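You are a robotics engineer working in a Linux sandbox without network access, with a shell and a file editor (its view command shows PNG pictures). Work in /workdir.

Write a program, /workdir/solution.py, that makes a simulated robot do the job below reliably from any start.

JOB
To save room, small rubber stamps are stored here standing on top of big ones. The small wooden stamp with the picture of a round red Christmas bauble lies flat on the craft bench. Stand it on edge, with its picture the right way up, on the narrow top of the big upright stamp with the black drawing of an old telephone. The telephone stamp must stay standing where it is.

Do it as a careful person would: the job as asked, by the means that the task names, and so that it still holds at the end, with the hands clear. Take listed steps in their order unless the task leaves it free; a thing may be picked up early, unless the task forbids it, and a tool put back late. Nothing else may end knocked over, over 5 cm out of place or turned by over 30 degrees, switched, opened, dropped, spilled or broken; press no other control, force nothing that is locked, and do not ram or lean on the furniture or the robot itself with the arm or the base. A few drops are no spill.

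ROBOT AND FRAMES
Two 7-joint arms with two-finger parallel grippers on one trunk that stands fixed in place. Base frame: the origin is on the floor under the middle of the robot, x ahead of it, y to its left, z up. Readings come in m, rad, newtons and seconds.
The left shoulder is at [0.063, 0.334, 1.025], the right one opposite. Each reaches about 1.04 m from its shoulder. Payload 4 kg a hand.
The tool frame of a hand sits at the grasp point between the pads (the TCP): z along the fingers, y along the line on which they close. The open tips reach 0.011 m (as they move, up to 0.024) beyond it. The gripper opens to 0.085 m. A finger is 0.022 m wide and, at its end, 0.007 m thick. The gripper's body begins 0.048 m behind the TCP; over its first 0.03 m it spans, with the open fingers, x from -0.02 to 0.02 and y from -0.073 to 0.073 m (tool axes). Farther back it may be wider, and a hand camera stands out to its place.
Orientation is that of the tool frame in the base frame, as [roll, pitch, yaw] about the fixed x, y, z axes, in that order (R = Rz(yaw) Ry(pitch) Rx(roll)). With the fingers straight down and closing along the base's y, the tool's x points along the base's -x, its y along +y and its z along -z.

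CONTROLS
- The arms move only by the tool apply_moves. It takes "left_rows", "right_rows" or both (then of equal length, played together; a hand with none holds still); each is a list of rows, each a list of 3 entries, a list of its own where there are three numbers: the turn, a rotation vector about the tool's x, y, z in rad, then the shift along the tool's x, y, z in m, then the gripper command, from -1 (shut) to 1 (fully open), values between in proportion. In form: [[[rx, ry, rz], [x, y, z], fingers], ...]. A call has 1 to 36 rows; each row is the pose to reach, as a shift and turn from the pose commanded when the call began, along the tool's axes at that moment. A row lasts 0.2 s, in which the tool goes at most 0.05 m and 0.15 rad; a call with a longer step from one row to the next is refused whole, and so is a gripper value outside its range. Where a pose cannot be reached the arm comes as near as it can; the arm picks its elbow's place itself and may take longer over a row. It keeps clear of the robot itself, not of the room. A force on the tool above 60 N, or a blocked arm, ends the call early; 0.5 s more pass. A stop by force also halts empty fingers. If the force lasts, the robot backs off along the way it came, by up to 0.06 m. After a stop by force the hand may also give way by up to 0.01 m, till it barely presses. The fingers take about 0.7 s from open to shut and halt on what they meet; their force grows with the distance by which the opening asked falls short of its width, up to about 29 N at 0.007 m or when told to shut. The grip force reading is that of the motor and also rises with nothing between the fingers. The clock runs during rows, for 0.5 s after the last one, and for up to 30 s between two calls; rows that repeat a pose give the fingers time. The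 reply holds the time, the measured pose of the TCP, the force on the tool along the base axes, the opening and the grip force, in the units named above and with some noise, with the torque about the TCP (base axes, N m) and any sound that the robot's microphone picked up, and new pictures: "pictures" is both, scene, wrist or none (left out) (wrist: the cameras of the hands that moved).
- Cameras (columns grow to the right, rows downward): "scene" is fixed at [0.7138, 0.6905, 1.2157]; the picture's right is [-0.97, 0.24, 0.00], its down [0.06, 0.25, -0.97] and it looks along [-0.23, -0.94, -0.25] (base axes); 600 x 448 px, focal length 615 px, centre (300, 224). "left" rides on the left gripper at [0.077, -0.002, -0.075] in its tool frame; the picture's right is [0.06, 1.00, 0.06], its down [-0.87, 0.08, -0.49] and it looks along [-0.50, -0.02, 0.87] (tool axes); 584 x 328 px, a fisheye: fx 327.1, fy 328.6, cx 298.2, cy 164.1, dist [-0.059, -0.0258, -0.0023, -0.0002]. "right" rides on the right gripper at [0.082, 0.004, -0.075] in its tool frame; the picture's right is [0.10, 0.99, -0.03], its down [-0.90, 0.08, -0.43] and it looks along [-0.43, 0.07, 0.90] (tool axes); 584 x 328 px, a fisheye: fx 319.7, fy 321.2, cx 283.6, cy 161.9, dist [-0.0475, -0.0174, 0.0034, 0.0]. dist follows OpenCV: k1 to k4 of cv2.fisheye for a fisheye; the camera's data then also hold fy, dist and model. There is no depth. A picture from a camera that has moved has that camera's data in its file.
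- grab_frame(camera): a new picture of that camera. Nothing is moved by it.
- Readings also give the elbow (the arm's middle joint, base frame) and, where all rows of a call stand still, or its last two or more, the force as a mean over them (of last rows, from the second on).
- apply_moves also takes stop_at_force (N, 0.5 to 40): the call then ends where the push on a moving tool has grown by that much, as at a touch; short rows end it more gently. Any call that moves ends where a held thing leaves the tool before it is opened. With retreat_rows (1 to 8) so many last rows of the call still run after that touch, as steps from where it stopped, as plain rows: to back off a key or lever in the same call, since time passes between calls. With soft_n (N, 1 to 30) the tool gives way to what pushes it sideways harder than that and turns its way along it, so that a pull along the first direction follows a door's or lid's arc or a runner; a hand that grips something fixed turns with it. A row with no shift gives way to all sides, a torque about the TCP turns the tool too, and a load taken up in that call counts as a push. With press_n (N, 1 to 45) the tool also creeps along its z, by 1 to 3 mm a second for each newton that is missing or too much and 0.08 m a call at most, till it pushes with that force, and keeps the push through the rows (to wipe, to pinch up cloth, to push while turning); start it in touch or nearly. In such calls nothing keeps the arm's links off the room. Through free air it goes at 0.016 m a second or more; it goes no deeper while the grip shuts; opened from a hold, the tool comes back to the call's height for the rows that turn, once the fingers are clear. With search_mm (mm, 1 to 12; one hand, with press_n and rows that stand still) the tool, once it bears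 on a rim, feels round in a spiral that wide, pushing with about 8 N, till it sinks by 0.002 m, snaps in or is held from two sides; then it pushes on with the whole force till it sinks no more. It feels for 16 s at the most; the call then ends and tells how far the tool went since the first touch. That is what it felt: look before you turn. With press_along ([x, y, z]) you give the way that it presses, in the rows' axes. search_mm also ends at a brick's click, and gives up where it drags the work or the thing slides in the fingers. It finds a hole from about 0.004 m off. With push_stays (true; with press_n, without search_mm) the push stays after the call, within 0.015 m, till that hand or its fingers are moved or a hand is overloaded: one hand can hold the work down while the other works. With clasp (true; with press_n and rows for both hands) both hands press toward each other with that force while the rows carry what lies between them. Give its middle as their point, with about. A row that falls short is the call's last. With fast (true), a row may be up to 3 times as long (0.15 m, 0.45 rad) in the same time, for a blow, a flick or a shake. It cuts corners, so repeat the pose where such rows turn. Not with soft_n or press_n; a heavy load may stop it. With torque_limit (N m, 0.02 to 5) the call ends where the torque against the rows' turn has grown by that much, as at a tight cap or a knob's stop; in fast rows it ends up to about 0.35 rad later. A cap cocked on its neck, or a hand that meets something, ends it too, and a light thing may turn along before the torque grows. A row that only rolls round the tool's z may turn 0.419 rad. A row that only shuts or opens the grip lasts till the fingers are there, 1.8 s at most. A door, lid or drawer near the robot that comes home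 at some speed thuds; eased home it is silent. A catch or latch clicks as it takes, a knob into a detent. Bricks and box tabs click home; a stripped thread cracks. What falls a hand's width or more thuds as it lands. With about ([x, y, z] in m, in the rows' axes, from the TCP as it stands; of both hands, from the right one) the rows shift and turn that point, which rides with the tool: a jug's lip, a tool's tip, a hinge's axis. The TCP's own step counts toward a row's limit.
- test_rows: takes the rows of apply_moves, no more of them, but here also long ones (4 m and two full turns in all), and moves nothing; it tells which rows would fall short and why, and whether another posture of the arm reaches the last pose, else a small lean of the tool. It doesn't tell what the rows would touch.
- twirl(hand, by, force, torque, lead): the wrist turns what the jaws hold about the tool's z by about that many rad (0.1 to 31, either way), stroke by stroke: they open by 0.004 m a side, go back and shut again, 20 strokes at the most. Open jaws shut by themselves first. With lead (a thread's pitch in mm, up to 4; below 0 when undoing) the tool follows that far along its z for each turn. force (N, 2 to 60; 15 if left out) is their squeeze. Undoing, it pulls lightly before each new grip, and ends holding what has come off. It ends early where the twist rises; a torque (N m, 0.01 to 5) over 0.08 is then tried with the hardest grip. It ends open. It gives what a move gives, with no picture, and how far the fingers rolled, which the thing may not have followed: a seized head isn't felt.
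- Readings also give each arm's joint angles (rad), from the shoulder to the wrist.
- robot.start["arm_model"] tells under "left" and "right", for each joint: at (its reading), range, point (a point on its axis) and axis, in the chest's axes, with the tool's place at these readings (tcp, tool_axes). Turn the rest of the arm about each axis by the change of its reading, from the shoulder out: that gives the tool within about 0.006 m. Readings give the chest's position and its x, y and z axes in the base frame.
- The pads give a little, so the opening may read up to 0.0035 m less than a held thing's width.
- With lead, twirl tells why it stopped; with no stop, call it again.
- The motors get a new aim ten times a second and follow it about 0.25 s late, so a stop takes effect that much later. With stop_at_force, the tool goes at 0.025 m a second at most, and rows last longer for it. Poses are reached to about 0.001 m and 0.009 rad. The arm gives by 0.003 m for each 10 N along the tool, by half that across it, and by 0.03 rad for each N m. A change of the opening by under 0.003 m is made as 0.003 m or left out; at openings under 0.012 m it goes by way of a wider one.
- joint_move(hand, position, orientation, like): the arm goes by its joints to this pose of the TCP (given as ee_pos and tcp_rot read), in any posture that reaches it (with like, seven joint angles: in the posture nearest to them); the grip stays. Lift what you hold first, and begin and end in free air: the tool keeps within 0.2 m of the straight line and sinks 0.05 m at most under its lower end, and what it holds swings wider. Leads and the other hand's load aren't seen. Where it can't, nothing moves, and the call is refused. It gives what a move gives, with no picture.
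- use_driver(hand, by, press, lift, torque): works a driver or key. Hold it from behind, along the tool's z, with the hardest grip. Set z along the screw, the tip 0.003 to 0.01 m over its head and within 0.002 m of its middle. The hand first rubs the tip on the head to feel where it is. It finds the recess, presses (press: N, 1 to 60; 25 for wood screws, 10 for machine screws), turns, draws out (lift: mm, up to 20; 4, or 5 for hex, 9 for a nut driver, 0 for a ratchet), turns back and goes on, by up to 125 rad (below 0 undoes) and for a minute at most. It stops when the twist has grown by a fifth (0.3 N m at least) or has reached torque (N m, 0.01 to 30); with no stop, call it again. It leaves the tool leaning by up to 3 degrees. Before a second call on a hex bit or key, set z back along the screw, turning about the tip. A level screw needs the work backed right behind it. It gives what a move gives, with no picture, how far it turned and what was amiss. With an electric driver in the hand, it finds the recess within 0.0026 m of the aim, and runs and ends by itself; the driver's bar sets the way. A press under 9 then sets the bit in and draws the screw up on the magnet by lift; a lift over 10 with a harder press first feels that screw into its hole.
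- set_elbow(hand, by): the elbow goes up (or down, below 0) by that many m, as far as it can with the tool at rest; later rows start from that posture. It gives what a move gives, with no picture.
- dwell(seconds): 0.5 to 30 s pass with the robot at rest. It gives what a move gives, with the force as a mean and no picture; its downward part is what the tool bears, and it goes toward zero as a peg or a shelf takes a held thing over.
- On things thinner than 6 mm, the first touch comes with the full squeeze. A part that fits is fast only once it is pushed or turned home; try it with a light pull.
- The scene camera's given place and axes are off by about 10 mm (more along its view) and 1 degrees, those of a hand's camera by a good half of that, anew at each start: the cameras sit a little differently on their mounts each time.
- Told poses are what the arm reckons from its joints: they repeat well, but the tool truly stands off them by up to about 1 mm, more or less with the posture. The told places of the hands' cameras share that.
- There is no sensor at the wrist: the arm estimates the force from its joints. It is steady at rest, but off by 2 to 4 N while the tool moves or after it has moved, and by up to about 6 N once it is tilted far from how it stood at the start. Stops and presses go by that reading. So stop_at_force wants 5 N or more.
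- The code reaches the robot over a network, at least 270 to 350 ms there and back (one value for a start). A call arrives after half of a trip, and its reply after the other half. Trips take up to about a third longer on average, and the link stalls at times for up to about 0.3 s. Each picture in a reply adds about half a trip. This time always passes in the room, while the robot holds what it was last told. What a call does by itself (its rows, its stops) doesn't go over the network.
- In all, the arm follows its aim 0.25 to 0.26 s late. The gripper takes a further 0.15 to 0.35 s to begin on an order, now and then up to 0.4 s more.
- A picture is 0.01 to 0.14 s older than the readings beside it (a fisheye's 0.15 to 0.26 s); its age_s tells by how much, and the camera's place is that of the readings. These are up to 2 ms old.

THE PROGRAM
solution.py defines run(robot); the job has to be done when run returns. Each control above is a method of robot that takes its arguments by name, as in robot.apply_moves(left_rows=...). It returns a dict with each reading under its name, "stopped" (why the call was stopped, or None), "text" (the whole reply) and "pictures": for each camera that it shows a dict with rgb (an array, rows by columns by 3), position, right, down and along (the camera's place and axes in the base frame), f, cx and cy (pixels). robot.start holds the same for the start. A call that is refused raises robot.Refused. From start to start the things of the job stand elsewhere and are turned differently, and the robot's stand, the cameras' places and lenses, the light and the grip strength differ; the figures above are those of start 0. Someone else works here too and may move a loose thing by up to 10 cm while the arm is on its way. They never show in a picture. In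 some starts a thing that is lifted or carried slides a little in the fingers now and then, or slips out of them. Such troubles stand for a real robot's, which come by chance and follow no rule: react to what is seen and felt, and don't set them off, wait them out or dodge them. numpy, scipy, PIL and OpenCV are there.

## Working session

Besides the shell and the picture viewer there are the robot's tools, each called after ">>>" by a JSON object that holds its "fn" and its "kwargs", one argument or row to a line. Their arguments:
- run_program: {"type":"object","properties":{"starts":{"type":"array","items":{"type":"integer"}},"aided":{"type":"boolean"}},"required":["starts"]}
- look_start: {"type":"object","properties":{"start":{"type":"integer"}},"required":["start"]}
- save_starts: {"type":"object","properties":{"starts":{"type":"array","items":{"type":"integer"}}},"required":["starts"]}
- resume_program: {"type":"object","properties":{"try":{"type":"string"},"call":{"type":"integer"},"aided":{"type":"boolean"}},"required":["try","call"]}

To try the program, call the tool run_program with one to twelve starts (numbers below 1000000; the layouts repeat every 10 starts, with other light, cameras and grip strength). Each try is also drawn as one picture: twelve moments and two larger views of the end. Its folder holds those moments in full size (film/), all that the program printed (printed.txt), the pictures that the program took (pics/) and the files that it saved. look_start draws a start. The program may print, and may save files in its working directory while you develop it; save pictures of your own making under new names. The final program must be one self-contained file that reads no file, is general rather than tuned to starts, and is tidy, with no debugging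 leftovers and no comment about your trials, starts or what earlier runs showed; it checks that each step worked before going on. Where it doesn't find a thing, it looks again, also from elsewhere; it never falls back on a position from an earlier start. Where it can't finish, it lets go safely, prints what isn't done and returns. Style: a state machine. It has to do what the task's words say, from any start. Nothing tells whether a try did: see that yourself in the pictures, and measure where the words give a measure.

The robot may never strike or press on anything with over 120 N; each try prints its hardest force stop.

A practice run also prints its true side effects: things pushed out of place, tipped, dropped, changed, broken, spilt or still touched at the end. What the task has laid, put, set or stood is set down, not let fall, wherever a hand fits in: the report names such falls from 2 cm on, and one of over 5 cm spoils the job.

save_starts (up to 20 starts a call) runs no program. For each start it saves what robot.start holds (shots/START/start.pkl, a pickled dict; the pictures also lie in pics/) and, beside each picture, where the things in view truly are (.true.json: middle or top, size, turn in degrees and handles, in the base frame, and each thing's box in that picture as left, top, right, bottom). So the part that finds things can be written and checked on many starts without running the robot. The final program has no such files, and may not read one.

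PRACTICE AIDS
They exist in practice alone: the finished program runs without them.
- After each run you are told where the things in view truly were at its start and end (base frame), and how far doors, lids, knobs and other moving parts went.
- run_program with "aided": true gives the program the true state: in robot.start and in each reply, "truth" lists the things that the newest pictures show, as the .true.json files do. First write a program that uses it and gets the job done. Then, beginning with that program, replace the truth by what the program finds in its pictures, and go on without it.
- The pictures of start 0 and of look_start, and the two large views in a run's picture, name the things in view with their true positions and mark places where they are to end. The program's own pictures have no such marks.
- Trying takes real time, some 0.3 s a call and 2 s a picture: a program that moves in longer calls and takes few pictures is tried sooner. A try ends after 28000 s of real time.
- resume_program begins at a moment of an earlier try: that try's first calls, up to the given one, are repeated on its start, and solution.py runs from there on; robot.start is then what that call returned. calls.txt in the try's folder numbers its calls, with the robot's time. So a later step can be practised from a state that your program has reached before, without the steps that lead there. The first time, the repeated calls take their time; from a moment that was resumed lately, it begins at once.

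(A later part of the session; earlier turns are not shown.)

```bash
cd /workdir/dev && cat g_plan.py h_hand.py
```

```text
from f_picture import *  #DEV


# ---------------------------------------------------------------------------------------------
# Planning
# ---------------------------------------------------------------------------------------------

CLUTTER_HEIGHT = 0.028
PLAY = 0.022                # how much wider than the stamp the fingers open
CAMERA = np.array([0.08, 0.0, -0.077])


def hand_spheres(opening):
    """Fingers, linkage, wrist and camera as rows of x, y, z and radius in the tool frame."""
    y, tip = opening / 2, tip_reach(max(opening - PLAY, 0))
    fingers = [(x, y + 0.004, tip - 0.005, 0.006) for x in (-0.006, 0.006)]
    fingers += [(0, y + 0.005, tip - 0.022, 0.012), (0, y + 0.012, -0.033, 0.018), (0, 0.052, -0.065, 0.023)]
    body = [(0, 0, -0.07, 0.024), (-0.05, 0, -0.11, 0.025), (0.045, 0, -0.17, 0.045), (*CAMERA, 0.026)]
    body += [(0, 0, z, 0.047) for z in (-0.115, -0.18, -0.245, -0.31)]
    return np.vstack([fingers, np.multiply(fingers, (1, -1, 1, 1)), body])


def spaced(poses, step=0.03, angle=0.11):
    """The path with poses put in between, so that no step is longer or turns farther than given."""
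    path = poses[:1]
    for a, b in zip(poses, poses[1:]):
        count = int(np.ceil(max(norm(b.p - a.p) / step, a.angle_to(b) / angle) - 1e-6))
        path += [a.toward(b, (k + 1) / count) for k in range(count)]
    return path


def before_grasp(tool):
    return tool.shifted(0.02 * UP - 0.06 * tool.R[:, 2])


@dataclass
class Surroundings:
    bench: Bench = None
    telephone: Stamp = None

    def gaps(self, p, R, spheres):
        """For tool poses (p, R): the hand's distance to the telephone stamp, the bench and the things on it."""
        middles, radii = p[:, None] + spheres[:, :3] @ R.transpose(0, 2, 1), spheres[:, 3]
        gaps = np.ones((3,) + middles.shape[:2])
        if self.telephone:
            gaps[0] = self.telephone.distance(middles) - radii
        if self.bench:
            height = middles[..., 2] - self.bench.z
            gaps[1] = np.where(radii > 0.015, height - radii, height - radii + 0.012)
            gaps[2] = np.hypot(self.bench.clutter_distance(middles), np.maximum(height - CLUTTER_HEIGHT, 0)) - radii
        return gaps.min(axis=2)

    def routes(self, arm, a, b, holding=False):
        """Clear paths from a to b, rolling the hand the short way and, if that is long too, the other way."""
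        spheres = hand_spheres(0.085)
        if holding:
            spheres = np.vstack([hand_spheres(0.056), (0, 0, 0.01, 0.038)])
        axis = np.cross(a.R[:, 2], b.R[:, 2])
        swing = unit(axis) * np.arctan2(norm(axis), a.R[:, 2] @ b.R[:, 2])
        short = rotvec((turn(swing) @ a.R).T @ b.R)[2]
        for roll in [short] + [short - 2 * np.pi * np.sign(short)] * int(abs(short) > 1.8):
            t = np.linspace(0, 1, 3 + int(max(norm(b.p - a.p) / 0.025, np.hypot(roll, norm(swing)) / 0.1)))
            R = turn(np.outer(t, swing)) @ a.R @ turn(np.outer(t * roll, UP))
            for rise, ramp in ((0, 0.7), (0, 0.3), (0, 0), (0.04, 0.2), (0.07, 0), (0.12, 0), (0.17, 0)):
                p, top = a.p + np.outer(t, b.p - a.p), max(a.p[2], b.p[2]) + rise
                p[:, 2] = top
                if ramp:
                    p[:, 2] = np.minimum(np.interp(t, (0, ramp), (a.p[2], top)),
                                         np.interp(1 - t, (0, ramp), (b.p[2], top)))
                path = [a] + [arm.within_reach(Pose(*pose), 0.004) for pose in zip(p, R)] + [b]
                p, turns = np.array([pose.p for pose in path]), np.array([pose.R for pose in path])
                gaps = self.gaps(p, turns, spheres)
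                needed = np.minimum((0.025, 0.015, 0.008), gaps[:, [0, -1]].min(axis=1) - 0.003)
                depths = self.bench.depth(p) if holding else np.ones(2)
                if np.all(gaps.min(axis=1) > needed) and depths.min() > min(0.03, depths[0] - 0.01):
                    yield spaced(path)
                    break


@dataclass
class Transfer:
    """One pick and place: which arm holds the stamp how, and where it sets it down."""
    side: str
    grasp: int
    held: Pose
    width: float
    target: Pose
    final: bool
    path: list = None


class Planner:
    """Finds the cheapest chain of grasps and set-downs that ends on the telephone stamp."""

    def __init__(self, arms, arm_costs, surroundings, stamp):
        self.arms, self.arm_costs, self.surroundings, self.stamp = arms, arm_costs, surroundings, stamp
        self.holds, self.widths, self.grasp_costs = zip(*self._grasps())
        self.p, self.R, self.rest_costs, self.final = map(np.array, zip(*self._rests()))
        self.costs = self._hold_costs(self.p, self.R, self.final, self.holds, self.widths)
        onward = np.where(self.final, 0.0, np.inf)
        for _ in range(3):
            self.values = self.rest_costs + onward
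            onward = np.where(self.final, 0.0, (self.costs + self._transfer_costs()[..., None]).min(axis=(0, 1)))
        self.values = self.rest_costs + onward

    def _grasps(self):
        """The stamp's pose in the tool frame, the width held, and a cost for grasps that show it poorly."""
        stamp = self.stamp
        for axis, sign, angle in product(range(3), (1, -1), np.radians(np.arange(0, 360, 10))):
            y = sign * np.eye(3)[axis]
            z = turn(angle * y) @ np.eye(3)[axis - 1]
            x = np.cross(y, z)
            width = 2 * stamp.half[axis] + DIE_DEPTH * (axis == 1)
            tip = 0.01 * z + (0, DIE_DEPTH / 2 * (axis == 1), 0)
            if abs(z[1]) > 0.3:
                far_face = stamp.half[1] + DIE_DEPTH * (z[1] > 0)
                tip[1] -= np.sign(z[1]) * max(abs(tip[1]) + 0.011 * abs(x[1]) + 0.003 - far_face, 0)
            tool = Pose(tip - tip_reach(width) * z, np.column_stack([x, y, z]))
            rubber, steepness = facing(stamp, tool.outward(CAMERA))
            yield tool.inverse(), width, np.interp(steepness, (0.1, 0.2, 0.4), (0.7, 0.15, 0.0)) + 0.2 * rubber

    def _rests(self):
        """Where the stamp may be set down: place, turn, cost, and whether that finishes the job."""
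        bench, telephone = self.surroundings.bench, self.surroundings.telephone
        for along, askew, reverse in product((0, -0.01, 0.01), np.radians([0, -6, 6, -15, 15]), (0, 1)):
            on_top = Pose(np.array([along, 0, telephone.half[2] + self.stamp.half[2]]),
                          turn((askew + np.pi * reverse) * UP))
            pose = telephone.pose @ on_top @ Pose(np.array([0, -0.001, 0]), np.eye(3))
            yield pose.p, pose.R, 50 * abs(along) + 15 * abs(askew) + 0.1 * reverse, True
        spots = Grid(0.03, x=(0.45, 0.9), y=(-0.42, 0.43)).points(bench.z).reshape(-1, 3)
        spots = spots[(bench.room(spots) > 0.05) & (telephone.distance(spots) > 0.085)]
        costs = (0.5 * (norm(spots - self.stamp.pose.p) + norm(spots - telephone.pose.p))
                 + 6 * np.maximum(0.1 - bench.depth(spots), 0) + 5 * np.maximum(0.14 - telephone.distance(spots), 0))
        chosen = []
        for i in np.argsort(spots[:, 0]):
            if len(chosen) < 40 and all(norm(spots[i] - spots[j]) > 0.04 for j in chosen):
                chosen.append(i)
        for R, face_cost in zip(resting_turns(24), np.repeat((0.0, 0.2, 0.4, 0.4, 0.4, 0.8), 24)):
            height = self.stamp.rest_height(R)
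            for i in chosen:
                yield spots[i] + height * UP, R, costs[i] + face_cost, False

    def _hold_costs(self, p, R, on_top, holds, widths):
        """Cost of holding the stamp as it rests, by arm, hold and rest; inf where that can't be done."""
        costs = np.full((len(self.arms), len(holds), len(p)), np.inf)
        for g, (held, width) in enumerate(zip(holds, widths)):
            tool = held.inverse()
            upward = R[:, 2] @ tool.R
            fit = np.flatnonzero((np.abs(upward[:, 1]) < 0.15) & (upward[:, 2] < -0.3))
            tool_p, tool_R = p[fit] + R[fit] @ tool.p, R[fit] @ tool.R
            spheres = hand_spheres(width + PLAY)
            telephone, bench, clutter = np.minimum(
                self.surroundings.gaps(tool_p, tool_R, spheres),
                self.surroundings.gaps(tool_p + 0.015 * UP - 0.045 * tool_R[:, :, 2], tool_R, spheres))
            telephone = telephone + 0.035 * (on_top[fit] & (telephone > 0.004))
            cost = (np.interp(telephone, (0.006, 0.02, 0.04), (3, 0.6, 0), left=np.inf)
                    + np.interp(bench, (0.008, 0.015), (0.3, 0), left=np.inf)
                    + np.interp(clutter, (-0.015, 0.0, 0.008), (4, 0.7, 0), left=np.inf)
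                    + np.interp(-upward[fit, 2], (0.3, 0.5, 0.7), (0.4, 0.1, 0)))
            for a, arm in enumerate(self.arms.values()):
                slack = arm.slack(tool_p + 0.03 * UP, tool_R)
                wrist = tool_p - arm.hand * tool_R[:, :, 2]
                outward = np.sum(unit(wrist - arm.shoulder) * tool_R[:, :, 2], axis=1)
                costs[a, g, fit] = (cost + np.interp(slack, (0.004, 0.015, 0.04), (0.8, 0.25, 0), left=np.inf)
                                    + np.interp(outward, (-0.6, -0.3), (0.5, 0), left=np.inf)
                                    + np.interp(np.abs(wrist[:, 1]), (0.48, 0.56), (0, 0.3), right=np.inf))
        return costs

    def _transfer_costs(self):
        """By arm and grasp: the cost of all that follows once the stamp is taken that way."""
        fixed = 1 + np.add.outer([self.arm_costs[side] for side in self.arms], self.grasp_costs)
        return fixed + (self.costs + self.values).min(axis=2)

    def _targets(self, costs, count):
        """The cheapest rests that differ in the stamp's turn."""
        found = []
        for s in np.argsort(costs)[:400]:
            if np.isfinite(costs[s]) and not any(np.allclose(self.R[s], self.R[other]) for other in found):
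                found.append(s)
                if len(found) == count:
                    break
        return found

    def transfers(self, pose, on_top, banned):
        """First steps for the stamp resting at pose, best first, each with its path."""
        take = self._hold_costs(pose.p[None], pose.R[None], np.array([on_top]), self.holds, self.widths)[..., 0]
        totals, sides, options = take + self._transfer_costs(), list(self.arms), []
        for a, g in zip(*np.nonzero(np.isfinite(totals))):
            if (sides[a], g) not in banned:
                onward = self.costs[a, g] + self.values
                options += [(totals[a, g] + onward[s] - onward.min(), sides[a], g, s) for s in self._targets(onward, 8)]
        for cost, side, g, s in sorted(options)[:150]:
            arm = self.arms[side]
            step = Transfer(side, g, self.holds[g], self.widths[g], Pose(self.p[s], self.R[s]), self.final[s])
            grasp = pose @ step.held.inverse()
            start, lifted = arm.within_reach(before_grasp(grasp), 0.002), lifted_pose(arm, grasp)
            for carry in self.carries(step, lifted):
                step.path = spaced([start, grasp] + carry)
                if arm.strain(arm.postures(start), step.path).min() < 0.3:
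                    step.cost = cost  #DEV
                    yield step
                    break

    def set_downs(self, step, allow_final):
        """Other places for a stamp that is already held, best first."""
        costs = self._hold_costs(self.p, self.R, self.final, [step.held], [step.width])[list(self.arms).index(step.side), 0]
        costs = costs + np.minimum(self.values, 50) + np.where(self.final & (not allow_final), np.inf, 0)
        return [replace(step, target=Pose(self.p[s], self.R[s]), final=self.final[s]) for s in self._targets(costs, 30)]

    def carries(self, step, tool):
        """Paths that bring the held stamp from the tool's pose to just over its target."""
        arm, place = self.arms[step.side], step.target @ step.held.inverse()
        gaps = self.surroundings.gaps(place.p[None], place.R[None], hand_spheres(step.width + PLAY))[:2]
        if gaps[0] > 0.002 and gaps[1] > 0.007 and arm.slack(place.p, place.R) > 0 and place.R[2, 2] < -0.12:
            over = arm.within_reach(place.shifted((0.025 if step.final else 0.04) * UP), 0.002)
            yield from self.surroundings.routes(arm, tool, over, holding=True)


def lifted_pose(arm, tool):
    return arm.within_reach(tool.shifted(0.04 * UP), 0.002)
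from g_plan import *  #DEV


# ---------------------------------------------------------------------------------------------
# One arm of the robot
# ---------------------------------------------------------------------------------------------

FULL_OPENING = 0.085
REC = []  #DEV


class Hindered(Exception):
    """A move could not be made, or ended before its goal."""


def tool_turn(heading, tilt):
    """Fingers tilted from straight down toward the heading, camera on the upper side."""
    return turn(heading * UP) @ turn([0, -tilt, 0]) @ np.diag([1.0, -1.0, -1.0])


class Arm(Kinematics):
    """Moves one arm, and keeps its camera's correction and its own measure of the surroundings."""

    def __init__(self, robot, side):
        super().__init__(robot.start, side)
        self.robot, self.side, self.reply = robot, side, robot.start
        self.mount = np.zeros(6)
        self.grip = 1.0
        self.surroundings = None
        self.parked = False

    @property
    def pose(self):
        return Pose(np.array(self.reply[self.side + "_ee_pos"]),
                    Rotation.from_euler("xyz", self.reply[self.side + "_tcp_rot"]).as_matrix())

    @property
    def joints(self):
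        return np.array(self.reply[self.side + "_joint angles"])

    @property
    def opening(self):
        return self.reply[self.side + "_gripper_width"]

    def is_at(self, pose, within=0.006):
        return norm(self.pose.p - pose.p) < within and self.pose.angle_to(pose) < 8 * within

    def _rows(self, path):
        steps = [self.pose.inverse() @ pose for pose in path]
        return {self.side + "_rows": [[rotvec(step.R).tolist(), step.p.tolist(), self.grip] for step in steps]}

    def _play(self, path, **options):
        self.reply = self.robot.apply_moves(**self._rows(path), **options)
        r = self.reply; log("   ", r["t"], self.side[0], len(path), "err", np.round((self.pose.p - path[-1].p) * 1000, 1), round(float(self.pose.angle_to(path[-1])), 3), "F", r[self.side + "_force"], "w", self.opening, r["stopped"] or "", [l for l in r["text"].split("\n") if not l.startswith(("t:", "left_", "right_", "chest"))] or "")  #DEV

    def follow(self, path, **options):
        """Goes along a path whose steps each fit into a row."""
        for first in range(0, len(path), 34):
            part = spaced([self.pose] + path[first:first + 34], 0.045, 0.14)[1:37] or [self.pose]
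            self._play(part, **options)
            if self.reply["stopped"] or not self.is_at(part[-1]):
                raise Hindered(self.reply["stopped"] or "the arm fell short")

    def can_follow(self, path):
        picks = np.unique(np.linspace(0, len(path) - 1, 36).round().astype(int))
        reply = self.robot.test_rows(**self._rows([path[i] for i in picks]))
        log("    test", reply["text"][:200])  #DEV
        return not any("fall short" in key for key in reply)

    def touch_down(self, by):
        """Lowers the hand slowly by up to that much; tells whether it met something."""
        self._play(spaced([self.pose, self.pose.shifted(-by * UP)], max(0.0005, by / 30))[1:], stop_at_force=6)
        return bool(self.reply["stopped"])

    def set_opening(self, opening):
        self.grip = float(np.clip(2 * opening / FULL_OPENING - 1, -1, 1))
        self._play([self.pose] * 3)

    def look(self):
        self._play([self.pose], pictures="wrist")
        pictures = self.reply["pictures"]
        if self.side not in pictures:
            pictures = self.robot.grab_frame(camera=self.side)["pictures"]
        REC.append(dict(side=self.side, reply=self.reply, pic=pictures[self.side], mount=self.mount, state=STATE[0]))  #DEV
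        TRUTH.update({t["name"]: t for t in self.reply.get("truth", [])})  #DEV
        return View(pictures[self.side], self.mount, self.pose, self.opening)

    def viewpoint(self, point, aside, tilt, distance, lowest):
        """A pose that shows the point; aside turns the view from the shoulder's line toward the other arm."""
        line = point - self.shoulder
        R = tool_turn(np.arctan2(line[1], line[0]) - self.outside * np.radians(aside), np.radians(tilt))
        sight = R @ np.array([-0.43, 0.0, 0.9])
        nearest = point - R @ CAMERA
        return self.within_reach(Pose(nearest - sight * max(distance, (nearest[2] - lowest) / sight[2]), R))

    def travel(self, surroundings, goal, onward=()):
        """Brings the empty hand to the goal, in a posture from which it can follow the onward path."""
        self.parked = False
        for route in surroundings.routes(self, self.pose, goal):
            if self.strain([self.joints], route + list(onward))[0] < 0.25 and self.can_follow(route):
                return self.follow(route)
        safe = surroundings.bench.z + 0.26 if surroundings.bench else max(self.pose.p[2], goal.p[2])
        here, there = (self.within_reach(pose.shifted(max(safe - pose.p[2], 0) * UP), 0.03)
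                       for pose in (self.pose, goal))
        up, down = (next(surroundings.routes(self, *ends), None) for ends in ((self.pose, here), (there, goal)))
        if up is None or down is None:
            raise Hindered("there is no clear way")
        postures = self.postures(there)
        costs = self.strain(postures, down + list(onward)) + 0.02 * norm(postures - self.joints)
        if not np.isfinite(costs.min()):
            raise Hindered("no posture suits the way")
        if self.pose.p[2] < safe - 0.01:
            self.follow(up)
        for best in np.argsort(costs)[:min(3, np.isfinite(costs).sum())]:
            try:
                self.reply = self.robot.joint_move(
                    hand=self.side, position=there.p.tolist(), like=postures[best].tolist(),
                    orientation=Rotation.from_matrix(there.R).as_euler("xyz").tolist())
            except self.robot.Refused as e:  #DEV
                log("REFUSED", e); continue  #DEV
            except self.robot.Refused:
                continue
            log("    joint_move", self.reply["t"], postures[best].round(2), self.joints.round(2), costs[best], self.reply["stopped"])  #DEV
            if self.is_at(there):
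                return self.follow(down)
        raise Hindered("the arm could not change its posture")

    def park(self, surroundings):
        if not self.parked:
            place = self.shoulder + (0.48, 0.14 * self.outside, 0.18)
            self.travel(surroundings, Pose(place, tool_turn(0.2 * self.outside, 0.5)))
            self.parked = True
STATE = [None]; TRUTH = {}  #DEV
def terr(st, name="bauble stamp"):  #DEV
    t = TRUTH.get(name); P = st.pose; c = P.outward(np.array([0, .0025, 0]))  #DEV
    s = f"[{len(REC) - 1}] {name[:3]} {c.round(4)} yaw {np.degrees(np.arctan2(P.R[1, 0], P.R[0, 0])):.1f} tilt {np.degrees(np.arccos(np.clip(P.R[2, 2], -1, 1))):.1f} w {st.half[0] * 2000:.1f} score {st.score:.2f}"  #DEV
    REC[-1].setdefault("fits", []).append((name, P.p, P.R, st.half))  #DEV
    return s + (f" | ERR {np.round((c - t['centre']) * 1000, 1)} true {t['yaw']} {t['tilt']}" if t else "")  #DEV
```

```bash
cd /workdir/dev && cat i_job.py devlib.py; ls /workdir /workdir/runs
```

```text
from h_hand import *  #DEV


# ---------------------------------------------------------------------------------------------
# The job, as a state machine: each state is a method that returns the next state
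# ---------------------------------------------------------------------------------------------

# Views of the bench from afar: ahead of and inward from the shoulder (m), turn aside and tilt (degrees).
OVERVIEWS = (((0.66, 0.08, -20, 40), (0.68, 0.27, 0, 25), (0.70, 0.41, 30, 55)),
             ((0.62, 0.55, 25, 50), (0.80, 0.40, -20, 55), (0.55, 0.30, 0, 25), (0.72, -0.10, -10, 45)))
# Views of one thing from nearby: turn aside and tilt (degrees).
CLOSE_UPS = ((35, 60), (0, 35), (-35, 60))
MOST_SETBACKS = 14
MOST_TRANSFERS = 14


class Job:
    def __init__(self, robot):
        self.robot = robot
        self.arms = {side: Arm(robot, side) for side in ("right", "left")}
        self.arm = self.arms["right"]
        self.surroundings = Surroundings()
        self.views = []
        self.stamp = BAUBLE
        self.sized = False
        self.planner = self.step = None
        self.holding = False
        self.banned = set()
        self.setbacks = self.transfers = 0
        self.trouble = "nothing was tried"

    def run(self):
        state = self.survey
        while state:
            STATE[0] = state.__name__; log("STATE", state.__name__, self.arm.side, "cpu %.1f" % time.process_time())  #DEV
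            try:
                state = state()
            except (Hindered, self.robot.Refused) as reason:
                state = self.setback(str(reason), self.recover)

    def setback(self, reason, state):
        """Counts a step that didn't work, and goes on with the given state unless there were too many."""
        print("Setback:", reason)
        log("SETBACK", reason)  #DEV
        self.trouble = reason
        self.setbacks += 1
        return state if self.setbacks <= MOST_SETBACKS else self.give_up

    # ----- helpers -----

    @property
    def other_arm(self):
        return next(arm for arm in self.arms.values() if arm is not self.arm)

    def use(self, arm):
        self.arm = arm
        self.other_arm.park(self.surroundings)
        self.surroundings = arm.surroundings or self.surroundings

    def views_from(self, poses):
        """Pictures from those of the poses that the arm can get to."""
        for pose in poses:
            try:
                self.arm.travel(self.surroundings, pose)
            except Hindered:
                if self.arm.reply["stopped"]:
                    raise
                continue
            yield self.arm.look()

    def overviews(self, group):
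        arm, bench = self.arm, self.surroundings.bench
        z = bench.z if bench else arm.shoulder[2] - 0.16
        points = [np.append(arm.shoulder[:2] + (ahead, -inward * arm.outside), z) for ahead, inward, _, _ in group]
        return self.views_from(arm.viewpoint(point, *view[2:], 0.38, z + 0.22) for point, view in zip(points, group))

    def close_ups(self, point, angles):
        lowest = self.surroundings.bench.z + 0.14
        return self.views_from(self.arm.viewpoint(point, aside, tilt, 0.2, lowest) for aside, tilt in angles)

    def top_height(self):
        telephone = self.surroundings.telephone
        return telephone.pose.p[2] + telephone.half[2]

    def is_on_top(self):
        return self.stamp.pose.p[2] > self.top_height()

    def holds_stamp(self):
        return abs(self.arm.opening + 0.0015 - self.step.width) < 0.005

    def see_in_hand(self):
        """Measures how the stamp sits between the fingers; returns the picture."""
        view = self.arm.look()
        if not self.holds_stamp():
            raise Hindered("the small stamp is no longer held")
        seen = fit_held(view, self.stamp, self.step.held)
        if seen is None:
            raise Hindered("the small stamp can't be made out between the fingers")
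        d = view.tool.inverse() @ seen.pose; log("  held", np.round((d.p - self.step.held.p) * 1000, 1), np.degrees(rotvec(d.R @ self.step.held.R.T)).round(1), terr(seen))  #DEV
        self.stamp, self.step.held = seen, view.tool.inverse() @ seen.pose
        return view

    def withdraw(self):
        """Backs the open hand away from the stamp."""
        here = self.arm.pose
        self.arm.follow(spaced([here, self.arm.within_reach(before_grasp(here), 0.002)], 0.012))

    # ----- states -----

    def survey(self):
        """Finds the bench and the telephone stamp with this arm's camera, and corrects that camera."""
        arm, views = self.arm, []
        self.use(arm)
        z = self.surroundings.bench.z if self.surroundings.bench else arm.shoulder[2] - 0.16
        for group in OVERVIEWS:
            views += self.overviews(group)
            if len(views) < 2:
                continue
            calibrate(views, z)
            level = bench_height(views, z, 0.12)
            telephone = level and find_telephone(views, level)
            if not telephone:
                continue
            self.surroundings = Surroundings(self.surroundings.bench or Bench(views, level, [telephone]), telephone)
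            views += self.close_ups(telephone.pose.p + telephone.half[2] * UP, CLOSE_UPS)
            calibrate(views, level)
            z = bench_height(views, level, 0.02) or level
            telephone = fit_telephone(views, telephone, [0.004, 0.004, 0.003, 0.03, 0.02])
            telephone = fit_telephone(views, telephone, [0.001, 0.001, 0.001, 0.01, 0.01])
            log("  ", terr(telephone, "telephone stamp"), telephone_look(views, telephone), arm.mount * 1000)  #DEV
            if telephone.score > 0.3 and telephone_look(views, telephone) > 0.6:
                self.surroundings = arm.surroundings = Surroundings(Bench(views, z, [telephone]), telephone)
                self.views = self.views[-6:] + views
                return self.locate
        self.arm = self.other_arm
        return self.setback("the upright telephone stamp was not found", self.survey)

    def locate(self):
        """Finds the small stamp on the bench, and measures it from two sides."""
        z = self.surroundings.bench.z
        if self.stamp.pose is None:
            sources = [reversed(self.views)]
        else:
            sources = [[self.arm.look()], self.close_ups(np.append(self.stamp.pose.p[:2], z), CLOSE_UPS)]
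        for view in chain(*sources, *map(self.overviews, OVERVIEWS)):
            glimpse = find_bauble(view, self.stamp, z)
            if glimpse is None:
                continue
            log("  glimpse", terr(glimpse))  #DEV
            views = list(self.close_ups(glimpse.pose.p, ((-30, 55), (30, 55))))
            found = fit_resting(views, glimpse, not self.sized)
            log("  located", terr(found))  #DEV
            self.stamp = self.stamp.at(glimpse.pose)
            if found.score < GOOD_MATCH:
                return self.setback("the small stamp is not where it was seen", self.locate)
            self.stamp, self.sized = found, True
            self.surroundings.bench = Bench(self.views + views, z, [self.surroundings.telephone, found])
            return self.plan
        self.use(self.other_arm)
        return self.setback("the small stamp was not found", self.survey)

    def plan(self):
        """Chooses the next grasp and set-down."""
        self.transfers += 1
        arm_costs = {side: 0.0 if arm.surroundings else 0.3 for side, arm in self.arms.items()}
        self.planner = Planner(self.arms, arm_costs, self.surroundings, self.stamp)
        self.step = next(self.planner.transfers(self.stamp.pose, self.is_on_top(), self.banned), None)
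        if self.step is None or self.transfers > MOST_TRANSFERS:
            self.banned.clear()
            return self.setback("no way was found to take the small stamp and stand it up", self.locate)
        st = self.step; log("  plan", st.side, st.grasp, st.cost, st.final, st.target.p, (self.stamp.pose @ st.held.inverse()).R[:, 2], (st.target @ st.held.inverse()).R[:, 2])  #DEV
        self.use(self.arms[self.step.side])
        return self.approach if self.arm.surroundings else self.survey

    def approach(self):
        """Brings the open hand in front of the stamp and makes sure that it still lies there."""
        arm, step = self.arm, self.step
        arm.set_opening(step.width + PLAY)
        arm.travel(self.surroundings, step.path[0], step.path)
        seen = fit_resting([arm.look()], self.stamp)
        log("  before grasp", terr(seen))  #DEV
        if seen.score < GOOD_MATCH or norm(seen.pose.p - self.stamp.pose.p) > 0.008:
            return self.setback("the small stamp has moved", self.locate)
        self.stamp = seen
        if not arm.can_follow(step.path):
            self.banned.add((step.side, step.grasp))
            return self.setback("the arm can't follow the planned way", self.plan)
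        return self.grasp

    def grasp(self):
        arm, step = self.arm, self.step
        self.banned.add((step.side, step.grasp))
        arm.follow(spaced([arm.pose, self.stamp.pose @ step.held.inverse()], 0.005), stop_at_force=10)
        arm.set_opening(0.0)
        if not self.holds_stamp():
            raise Hindered("the fingers did not close on the small stamp")
        self.holding = True
        self.banned.clear()
        return self.lift

    def lift(self):
        self.arm.follow(spaced([self.arm.pose, lifted_pose(self.arm, self.arm.pose)], 0.012))
        self.see_in_hand()
        return self.carry

    def carry(self):
        """Carries the stamp to just over its target, or over another if it now sits too differently for that."""
        arm = self.arm
        for step in [self.step] + self.planner.set_downs(self.step, bool(arm.surroundings)):
            if step.final and not arm.surroundings:
                continue
            for path in self.planner.carries(step, arm.pose):
                if np.isfinite(arm.strain([arm.joints], path)[0]) and arm.can_follow(path):
                    self.step = step
                    arm.follow(spaced(path, 0.02, 0.11))
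                    return self.lower
        return self.setback("there is no way to set the small stamp down as it is held", self.give_up)

    def lower(self):
        """Lines the stamp up over its target by sight and lowers it until it bears."""
        arm, step = self.arm, self.step
        for _ in range(5):
            view = self.see_in_hand()
            if step.final:
                known = self.surroundings.telephone
                seen = fit_telephone([view], known, [0.001, 0.001, 0.001, 0.005], [self.stamp])
                log("  tel now", np.round(known.pose.inward(seen.pose.p) * 1000, 1), terr(seen, "telephone stamp"))  #DEV
            over = step.target.shifted(0.005 * UP)
            if norm(self.stamp.pose.p - over.p) < 0.0015 and self.stamp.pose.angle_to(over) < 0.025:
                break
            arm.follow(spaced([arm.pose, over @ step.held.inverse()], 0.006, 0.05))
        gap = self.stamp.pose.p[2] - step.target.p[2]
        touched = arm.touch_down(gap + 0.003)
        self.see_in_hand()  #DEV
        log("  touched", touched, "gap", (arm.pose @ step.held).p[2] - step.target.p[2])  #DEV
        return self.release

    def release(self):
        arm, step = self.arm, self.step
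        self.stamp = self.stamp.at(step.target)
        arm.set_opening(step.width + 0.006)
        self.holding = False
        arm.set_opening(step.width + PLAY)
        self.withdraw()
        return self.check

    def check(self):
        """Looks whether the stamp stayed as it was set down."""
        seen = fit_resting([self.arm.look()], self.stamp)
        log("  after release", terr(seen))  #DEV
        if seen.score < GOOD_MATCH:
            return self.setback("the small stamp did not stay as it was set down", self.locate)
        self.stamp = seen
        return self.finish if self.step.final else self.plan

    def finish(self):
        self.arm.travel(self.surroundings, self.arm.within_reach(self.arm.pose.shifted(0.06 * UP - 0.06 * self.arm.pose.R[:, 2])))
        print("Done: the bauble stamp stands upright on the telephone stamp.")

    def recover(self):
        """Gets the hand free after a move that went wrong."""
        if self.holding and self.holds_stamp():
            return self.lift
        self.holding = False
        self.arm.set_opening(FULL_OPENING)
        if self.surroundings.bench and self.arm.pose.p[2] < self.surroundings.bench.z + 0.15:
            self.withdraw()
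        return self.locate if self.arm.surroundings else self.survey

    def give_up(self):
        print("Not done: the bauble stamp does not stand on the telephone stamp;", self.trouble)


def run(robot):
    try: Job(robot).run()  #DEV
    finally: pickle.dump((robot.start, REC), open("rec.pkl", "wb"))  #DEV
    return  #DEV
    Job(robot).run()
import pickle,glob,time,sys
from c_cam import *
np.set_printoptions(precision=4,suppress=True,linewidth=200)
DATA=sorted(glob.glob('../runs/00[34]_*/log.pkl'),key=lambda s:int(s.split('start')[1].split('/')[0])%10)
def toolpose(r,h): return Pose(np.array(r[h+'_ee_pos']), Rotation.from_euler('xyz',r[h+'_tcp_rot']).as_matrix())
def load(f):
    s,log=pickle.load(open(f,'rb'));M={'left':np.zeros(6),'right':np.zeros(6)};V={'left':[],'right':[]};T={}
    for tag,h,r in log:
        v=View(r['pictures'][h],M[h],toolpose(r,h));v.tag=tag;V[h].append(v)
        for t in r['truth']:T[t['name']]=t
    return s,V,T
def save(name,ims,cols,scale=1):
    ims=[np.clip(i,0,255).astype(np.uint8) for i in ims]; ims=[i if i.ndim==3 else np.dstack([i]*3) for i in ims]
    while len(ims)%cols: ims.append(ims[0]*0)
    m=np.vstack([np.hstack(ims[i:i+cols]) for i in range(0,len(ims),cols)])
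    cv2.imwrite('/workdir/'+name,cv2.resize(m,None,fx=scale,fy=scale,interpolation=cv2.INTER_CUBIC if scale>1 else cv2.INTER_AREA)[...,::-1])
def loadc(f):
    s,V,T=load(f);MM=pickle.load(open('mounts.pkl','rb'))
    for h in V: V[h][0].mount[:]=MM[f,h]
    return s,V,T
def truepose(t):
    return Pose(np.array(t['centre']),turn(UP*np.radians(t['yaw']))@turn([-np.radians(t['tilt']),0,0]))
def woodpose(t): return truepose(t)@Pose(np.array([0,-.0025,0]),np.eye(3))
def perr(st,t):
    d=woodpose(t).inverse()@st.pose; return f'err {np.round(d.p*1000,1)} {np.round(np.degrees(rotvec(d.R)),1)} size {np.round(st.half*2000,1)} score {st.score:.2f}'
def overlay(v,stamps,k=2,crop=None):
    im=cv2.resize(v.rgb.astype(np.uint8),None,fx=k,fy=k,interpolation=cv2.INTER_CUBIC)
    for st in stamps:
        P=st.edge_pieces(st)[:,::2];P=P[~st.hides(v.pose.p,P)]
        for p in (v.project(P)+.5)*k-.5: cv2.circle(im,tuple(np.round(p).astype(int).tolist()),0 if k<2 else 1,(0,255,0),-1)
    if crop:
        c=(v.project(stamps[0].pose.p)+.5)*k;im=cv2.getRectSubPix(im,(crop,crop),tuple(np.round(c)))
    return im
/workdir:
dev
m1.png
m2.png
m3.png
pics
runs
shots
solution.py
start0

/workdir/runs:
002_start0
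003_start1
003_start18
004_start0
004_start2
004_start3
004_start4
004_start5
004_start6
004_start7
004_start9
005_start3
```

>>> {"fn": "run_program", "kwargs": {
  "starts": [10,11,12,14,15,16,17,8,19],
  "aided": true
}}

```text
start 10: the program ran to its end; ended at 262 s after 118 calls; force stops 0; side effects: none; picture: runs/006_start10/film.png
truly, at the start (base frame, m): bauble stamp middle [0.754, -0.077, 0.875], turned -80.0 degrees; telephone stamp middle [0.718, 0.132, 0.906], turned 31.0 degrees
truly, at the end (base frame, m): bauble stamp middle [0.72, 0.129, 0.977], turned -148.0 degrees; telephone stamp middle [0.718, 0.132, 0.906], turned 31.0 degrees; leaf stamp middle [0.845, 0.311, 0.875], turned -123.0 degrees; greeting stamp middle [0.862, 0.171, 0.875], turned -115.0 degrees; lamp head middle [0.709, -0.739, 1.056], turned to 0.0 degrees (shut -80.0, open 20.0); ink pad middle [0.872, 0.03, 0.871], turned -108.0 degrees; star stamp middle [0.952, 0.22, 0.875], turned -57.0 degrees; daisy stamp middle [0.965, 0.321, 0.875], turned -47.0 degrees; snowflake stamp middle [0.977, 0.117, 0.875], turned -94.0 degrees
truly, parts that move: lamp head turns from -80 (shut) to 20 (open) degrees: 0 at the start, 0 to 0 on the way, 0 at the end
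Setback: stopped in row 4 (right hand): the held thing left the tool; the commanded pose is now the measured one
Done: the bauble stamp stands upright on the telephone stamp.

start 11: the program ran to its end; ended at 176 s after 73 calls; force stops 0; side effects: none; picture: runs/006_start11/film.png
truly, at the start (base frame, m): bauble stamp middle [0.705, -0.175, 0.862], turned -78.0 degrees; telephone stamp middle [0.687, 0.124, 0.893], turned -26.0 degrees
truly, at the end (base frame, m): bauble stamp middle [0.688, 0.123, 0.964], turned -26.0 degrees; telephone stamp middle [0.687, 0.124, 0.893], turned -26.0 degrees; greeting stamp middle [0.864, 0.061, 0.862], turned -66.0 degrees; leaf stamp middle [0.881, 0.178, 0.862], turned -126.0 degrees; ink pad middle [0.865, -0.122, 0.858], turned -114.0 degrees; star stamp middle [0.975, 0.076, 0.862], turned -80.0 degrees; snowflake stamp middle [0.97, -0.039, 0.862], turned -39.0 degrees; daisy stamp middle [0.976, 0.162, 0.862], turned -51.0 degrees
Done: the bauble stamp stands upright on the telephone stamp.

start 12: the program ran to its end; ended at 212 s after 101 calls; force stops 0; side effects: none; picture: runs/006_start12/film.png
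truly, at the start (base frame, m): bauble stamp middle [0.797, -0.199, 0.873], turned -94.0 degrees; telephone stamp middle [0.745, 0.108, 0.904], turned -180.0 degrees
truly, at the end (base frame, m): bauble stamp middle [0.742, 0.107, 0.975], turned -179.0 degrees; telephone stamp middle [0.745, 0.108, 0.904], turned -180.0 degrees; leaf stamp middle [0.938, 0.162, 0.873], turned -29.0 degrees; stamp brush middle [0.957, 0.345, 0.878], turned -62.0 degrees; greeting stamp middle [0.938, 0.025, 0.873], turned -124.0 degrees; lamp head middle [0.664, -0.857, 1.054], turned to 0.0 degrees (shut -80.0, open 20.0)
truly, parts that move: lamp head turns from -80 (shut) to 20 (open) degrees: 0 at the start, 0 to 0 on the way, 0 at the end
Done: the bauble stamp stands upright on the telephone stamp.

start 14: the program ran to its end; ended at 354 s after 192 calls; force stops 0; side effects: none; picture: runs/006_start14/film.png
truly, at the start (base frame, m): bauble stamp middle [0.823, -0.082, 0.873], turned -103.0 degrees; telephone stamp middle [0.726, 0.212, 0.904], turned 167.0 degrees
truly, at the end (base frame, m): bauble stamp middle [0.709, 0.172, 0.873], turned -90.0 degrees; telephone stamp middle [0.726, 0.213, 0.904], turned 167.0 degrees; greeting stamp middle [0.924, 0.162, 0.873], turned -135.0 degrees; ink pad middle [0.934, -0.046, 0.869], turned -107.0 degrees; leaf stamp middle [0.927, 0.317, 0.873], turned -73.0 degrees; blank card middle [0.912, -0.217, 0.862], turned -76.0 degrees; snowflake stamp middle [1.051, 0.081, 0.873], turned -112.0 degrees; star stamp middle [1.03, 0.198, 0.873], turned -159.0 degrees; ink pad lid middle [1.048, -0.05, 0.867], turned -91.0 degrees
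Setback: stopped in row 14 (right hand): the held thing left the tool; the commanded pose is now the measured one
Setback: the small stamp is not where it was seen
Setback: the small stamp is not where it was seen
Setback: the small stamp is not where it was seen
Setback: the small stamp is not where it was seen
Setback: the small stamp is not where it was seen
Setback: the small stamp is not where it was seen
Setback: the small stamp is not where it was seen
Setback: the small stamp is not where it was seen
Setback: the small stamp is not where it was seen
Setback: the small stamp is not where it was seen
Setback: the small stamp is not where it was seen
Setback: the small stamp is not where it was seen
Setback: the small stamp is not where it was seen
Setback: the small stamp is not where it was seen
Not done: the bauble stamp does not stand on the telephone stamp; the small stamp is not where it was seen

start 15: the program ran to its end; ended at 162 s after 73 calls; force stops 0; side effects: none; picture: runs/006_start15/film.png
truly, at the start (base frame, m): bauble stamp middle [0.825, -0.123, 0.868], turned -77.0 degrees; telephone stamp middle [0.775, 0.151, 0.899], turned -8.0 degrees
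truly, at the end (base frame, m): bauble stamp middle [0.776, 0.149, 0.97], turned -8.0 degrees; telephone stamp middle [0.775, 0.151, 0.899], turned -8.0 degrees; ink pad middle [0.892, -0.029, 0.864], turned -128.0 degrees; greeting stamp middle [0.931, 0.147, 0.868], turned -115.0 degrees; leaf stamp middle [0.912, 0.27, 0.868], turned -50.0 degrees; snowflake stamp middle [1.053, 0.077, 0.868], turned -72.0 degrees; ink pad lid middle [1.049, -0.054, 0.863], turned -94.0 degrees; star stamp middle [1.037, 0.161, 0.868], turned -134.0 degrees; blank card middle [0.955, -0.209, 0.857], turned -90.0 degrees; daisy stamp middle [1.035, 0.28, 0.868], turned -77.0 degrees
Done: the bauble stamp stands upright on the telephone stamp.

start 16: the program ran to its end; ended at 172 s after 77 calls; force stops 0; side effects: none; picture: runs/006_start16/film.png
truly, at the start (base frame, m): bauble stamp middle [0.726, -0.206, 0.878], turned -110.0 degrees; telephone stamp middle [0.639, 0.079, 0.909], turned -50.0 degrees
truly, at the end (base frame, m): bauble stamp middle [0.639, 0.078, 0.98], turned -49.0 degrees; telephone stamp middle [0.639, 0.079, 0.909], turned -50.0 degrees; greeting stamp middle [0.869, 0.043, 0.878], turned -105.0 degrees; ink pad middle [0.831, -0.161, 0.874], turned -102.0 degrees; leaf stamp middle [0.874, 0.172, 0.878], turned -89.0 degrees
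Setback: stopped in row 20 (right hand): the held thing left the tool; the commanded pose is now the measured one
Done: the bauble stamp stands upright on the telephone stamp.

start 17: the program ran to its end; ended at 394 s after 180 calls; force stops 0; side effects: none; picture: runs/006_start17/film.png
truly, at the start (base frame, m): bauble stamp middle [0.814, -0.038, 0.882], turned -77.0 degrees; telephone stamp middle [0.785, 0.161, 0.912], turned 79.0 degrees
truly, at the end (base frame, m): bauble stamp middle [0.789, 0.161, 0.983], turned -101.0 degrees; telephone stamp middle [0.785, 0.161, 0.912], turned 79.0 degrees; greeting stamp middle [0.911, 0.221, 0.882], turned -119.0 degrees; ink pad middle [0.906, 0.077, 0.878], turned -72.0 degrees; lamp head middle [0.774, -0.712, 1.063], turned to 0.0 degrees (shut -80.0, open 20.0); leaf stamp middle [0.899, 0.336, 0.882], turned -122.0 degrees; star stamp middle [1.013, 0.258, 0.882], turned -138.0 degrees; snowflake stamp middle [1.031, 0.142, 0.882], turned -69.0 degrees; daisy stamp middle [0.999, 0.352, 0.882], turned -76.0 degrees
truly, parts that move: lamp head turns from -80 (shut) to 20 (open) degrees: 0 at the start, 0 to 0 on the way, 0 at the end
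Setback: stopped in row 12 (right hand): the held thing left the tool; the commanded pose is now the measured one
Setback: stopped in row 4 (right hand): the held thing left the tool; the commanded pose is now the measured one
Setback: stopped in row 4 (left hand): the held thing left the tool; the commanded pose is now the measured one
Setback: stopped in row 5 (left hand): the held thing left the tool; the commanded pose is now the measured one
Done: the bauble stamp stands upright on the telephone stamp.

start 8: the program ran to its end; ended at 164 s after 75 calls; force stops 0; side effects: none; picture: runs/006_start8/film.png
truly, at the start (base frame, m): bauble stamp middle [0.802, -0.168, 0.863], turned -110.0 degrees; telephone stamp middle [0.714, 0.051, 0.894], turned 81.0 degrees
truly, at the end (base frame, m): bauble stamp middle [0.718, 0.049, 0.965], turned -100.0 degrees; telephone stamp middle [0.714, 0.051, 0.894], turned 81.0 degrees; greeting stamp middle [0.929, 0.072, 0.863], turned -106.0 degrees; ink pad middle [0.899, -0.063, 0.859], turned -119.0 degrees; leaf stamp middle [0.907, 0.215, 0.863], turned -134.0 degrees
Done: the bauble stamp stands upright on the telephone stamp.

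start 19: the program ran to its end; ended at 299 s after 124 calls; force stops 0; side effects: none; picture: runs/006_start19/film.png
truly, at the start (base frame, m): bauble stamp middle [0.787, -0.221, 0.863], turned -103.0 degrees; telephone stamp middle [0.798, 0.022, 0.894], turned 34.0 degrees
truly, at the end (base frame, m): bauble stamp middle [0.801, 0.018, 0.965], turned -146.0 degrees; telephone stamp middle [0.798, 0.022, 0.894], turned 34.0 degrees; leaf stamp middle [0.927, 0.164, 0.863], turned -72.0 degrees; greeting stamp middle [0.933, 0.015, 0.863], turned -136.0 degrees; star stamp middle [1.03, 0.048, 0.863], turned -111.0 degrees; daisy stamp middle [1.044, 0.141, 0.863], turned -89.0 degrees; ink pad middle [0.931, -0.139, 0.859], turned -110.0 degrees; stamp brush middle [0.952, 0.34, 0.868], turned -67.0 degrees; snowflake stamp middle [1.043, -0.041, 0.863], turned -86.0 degrees
Done: the bauble stamp stands upright on the telephone stamp.
```

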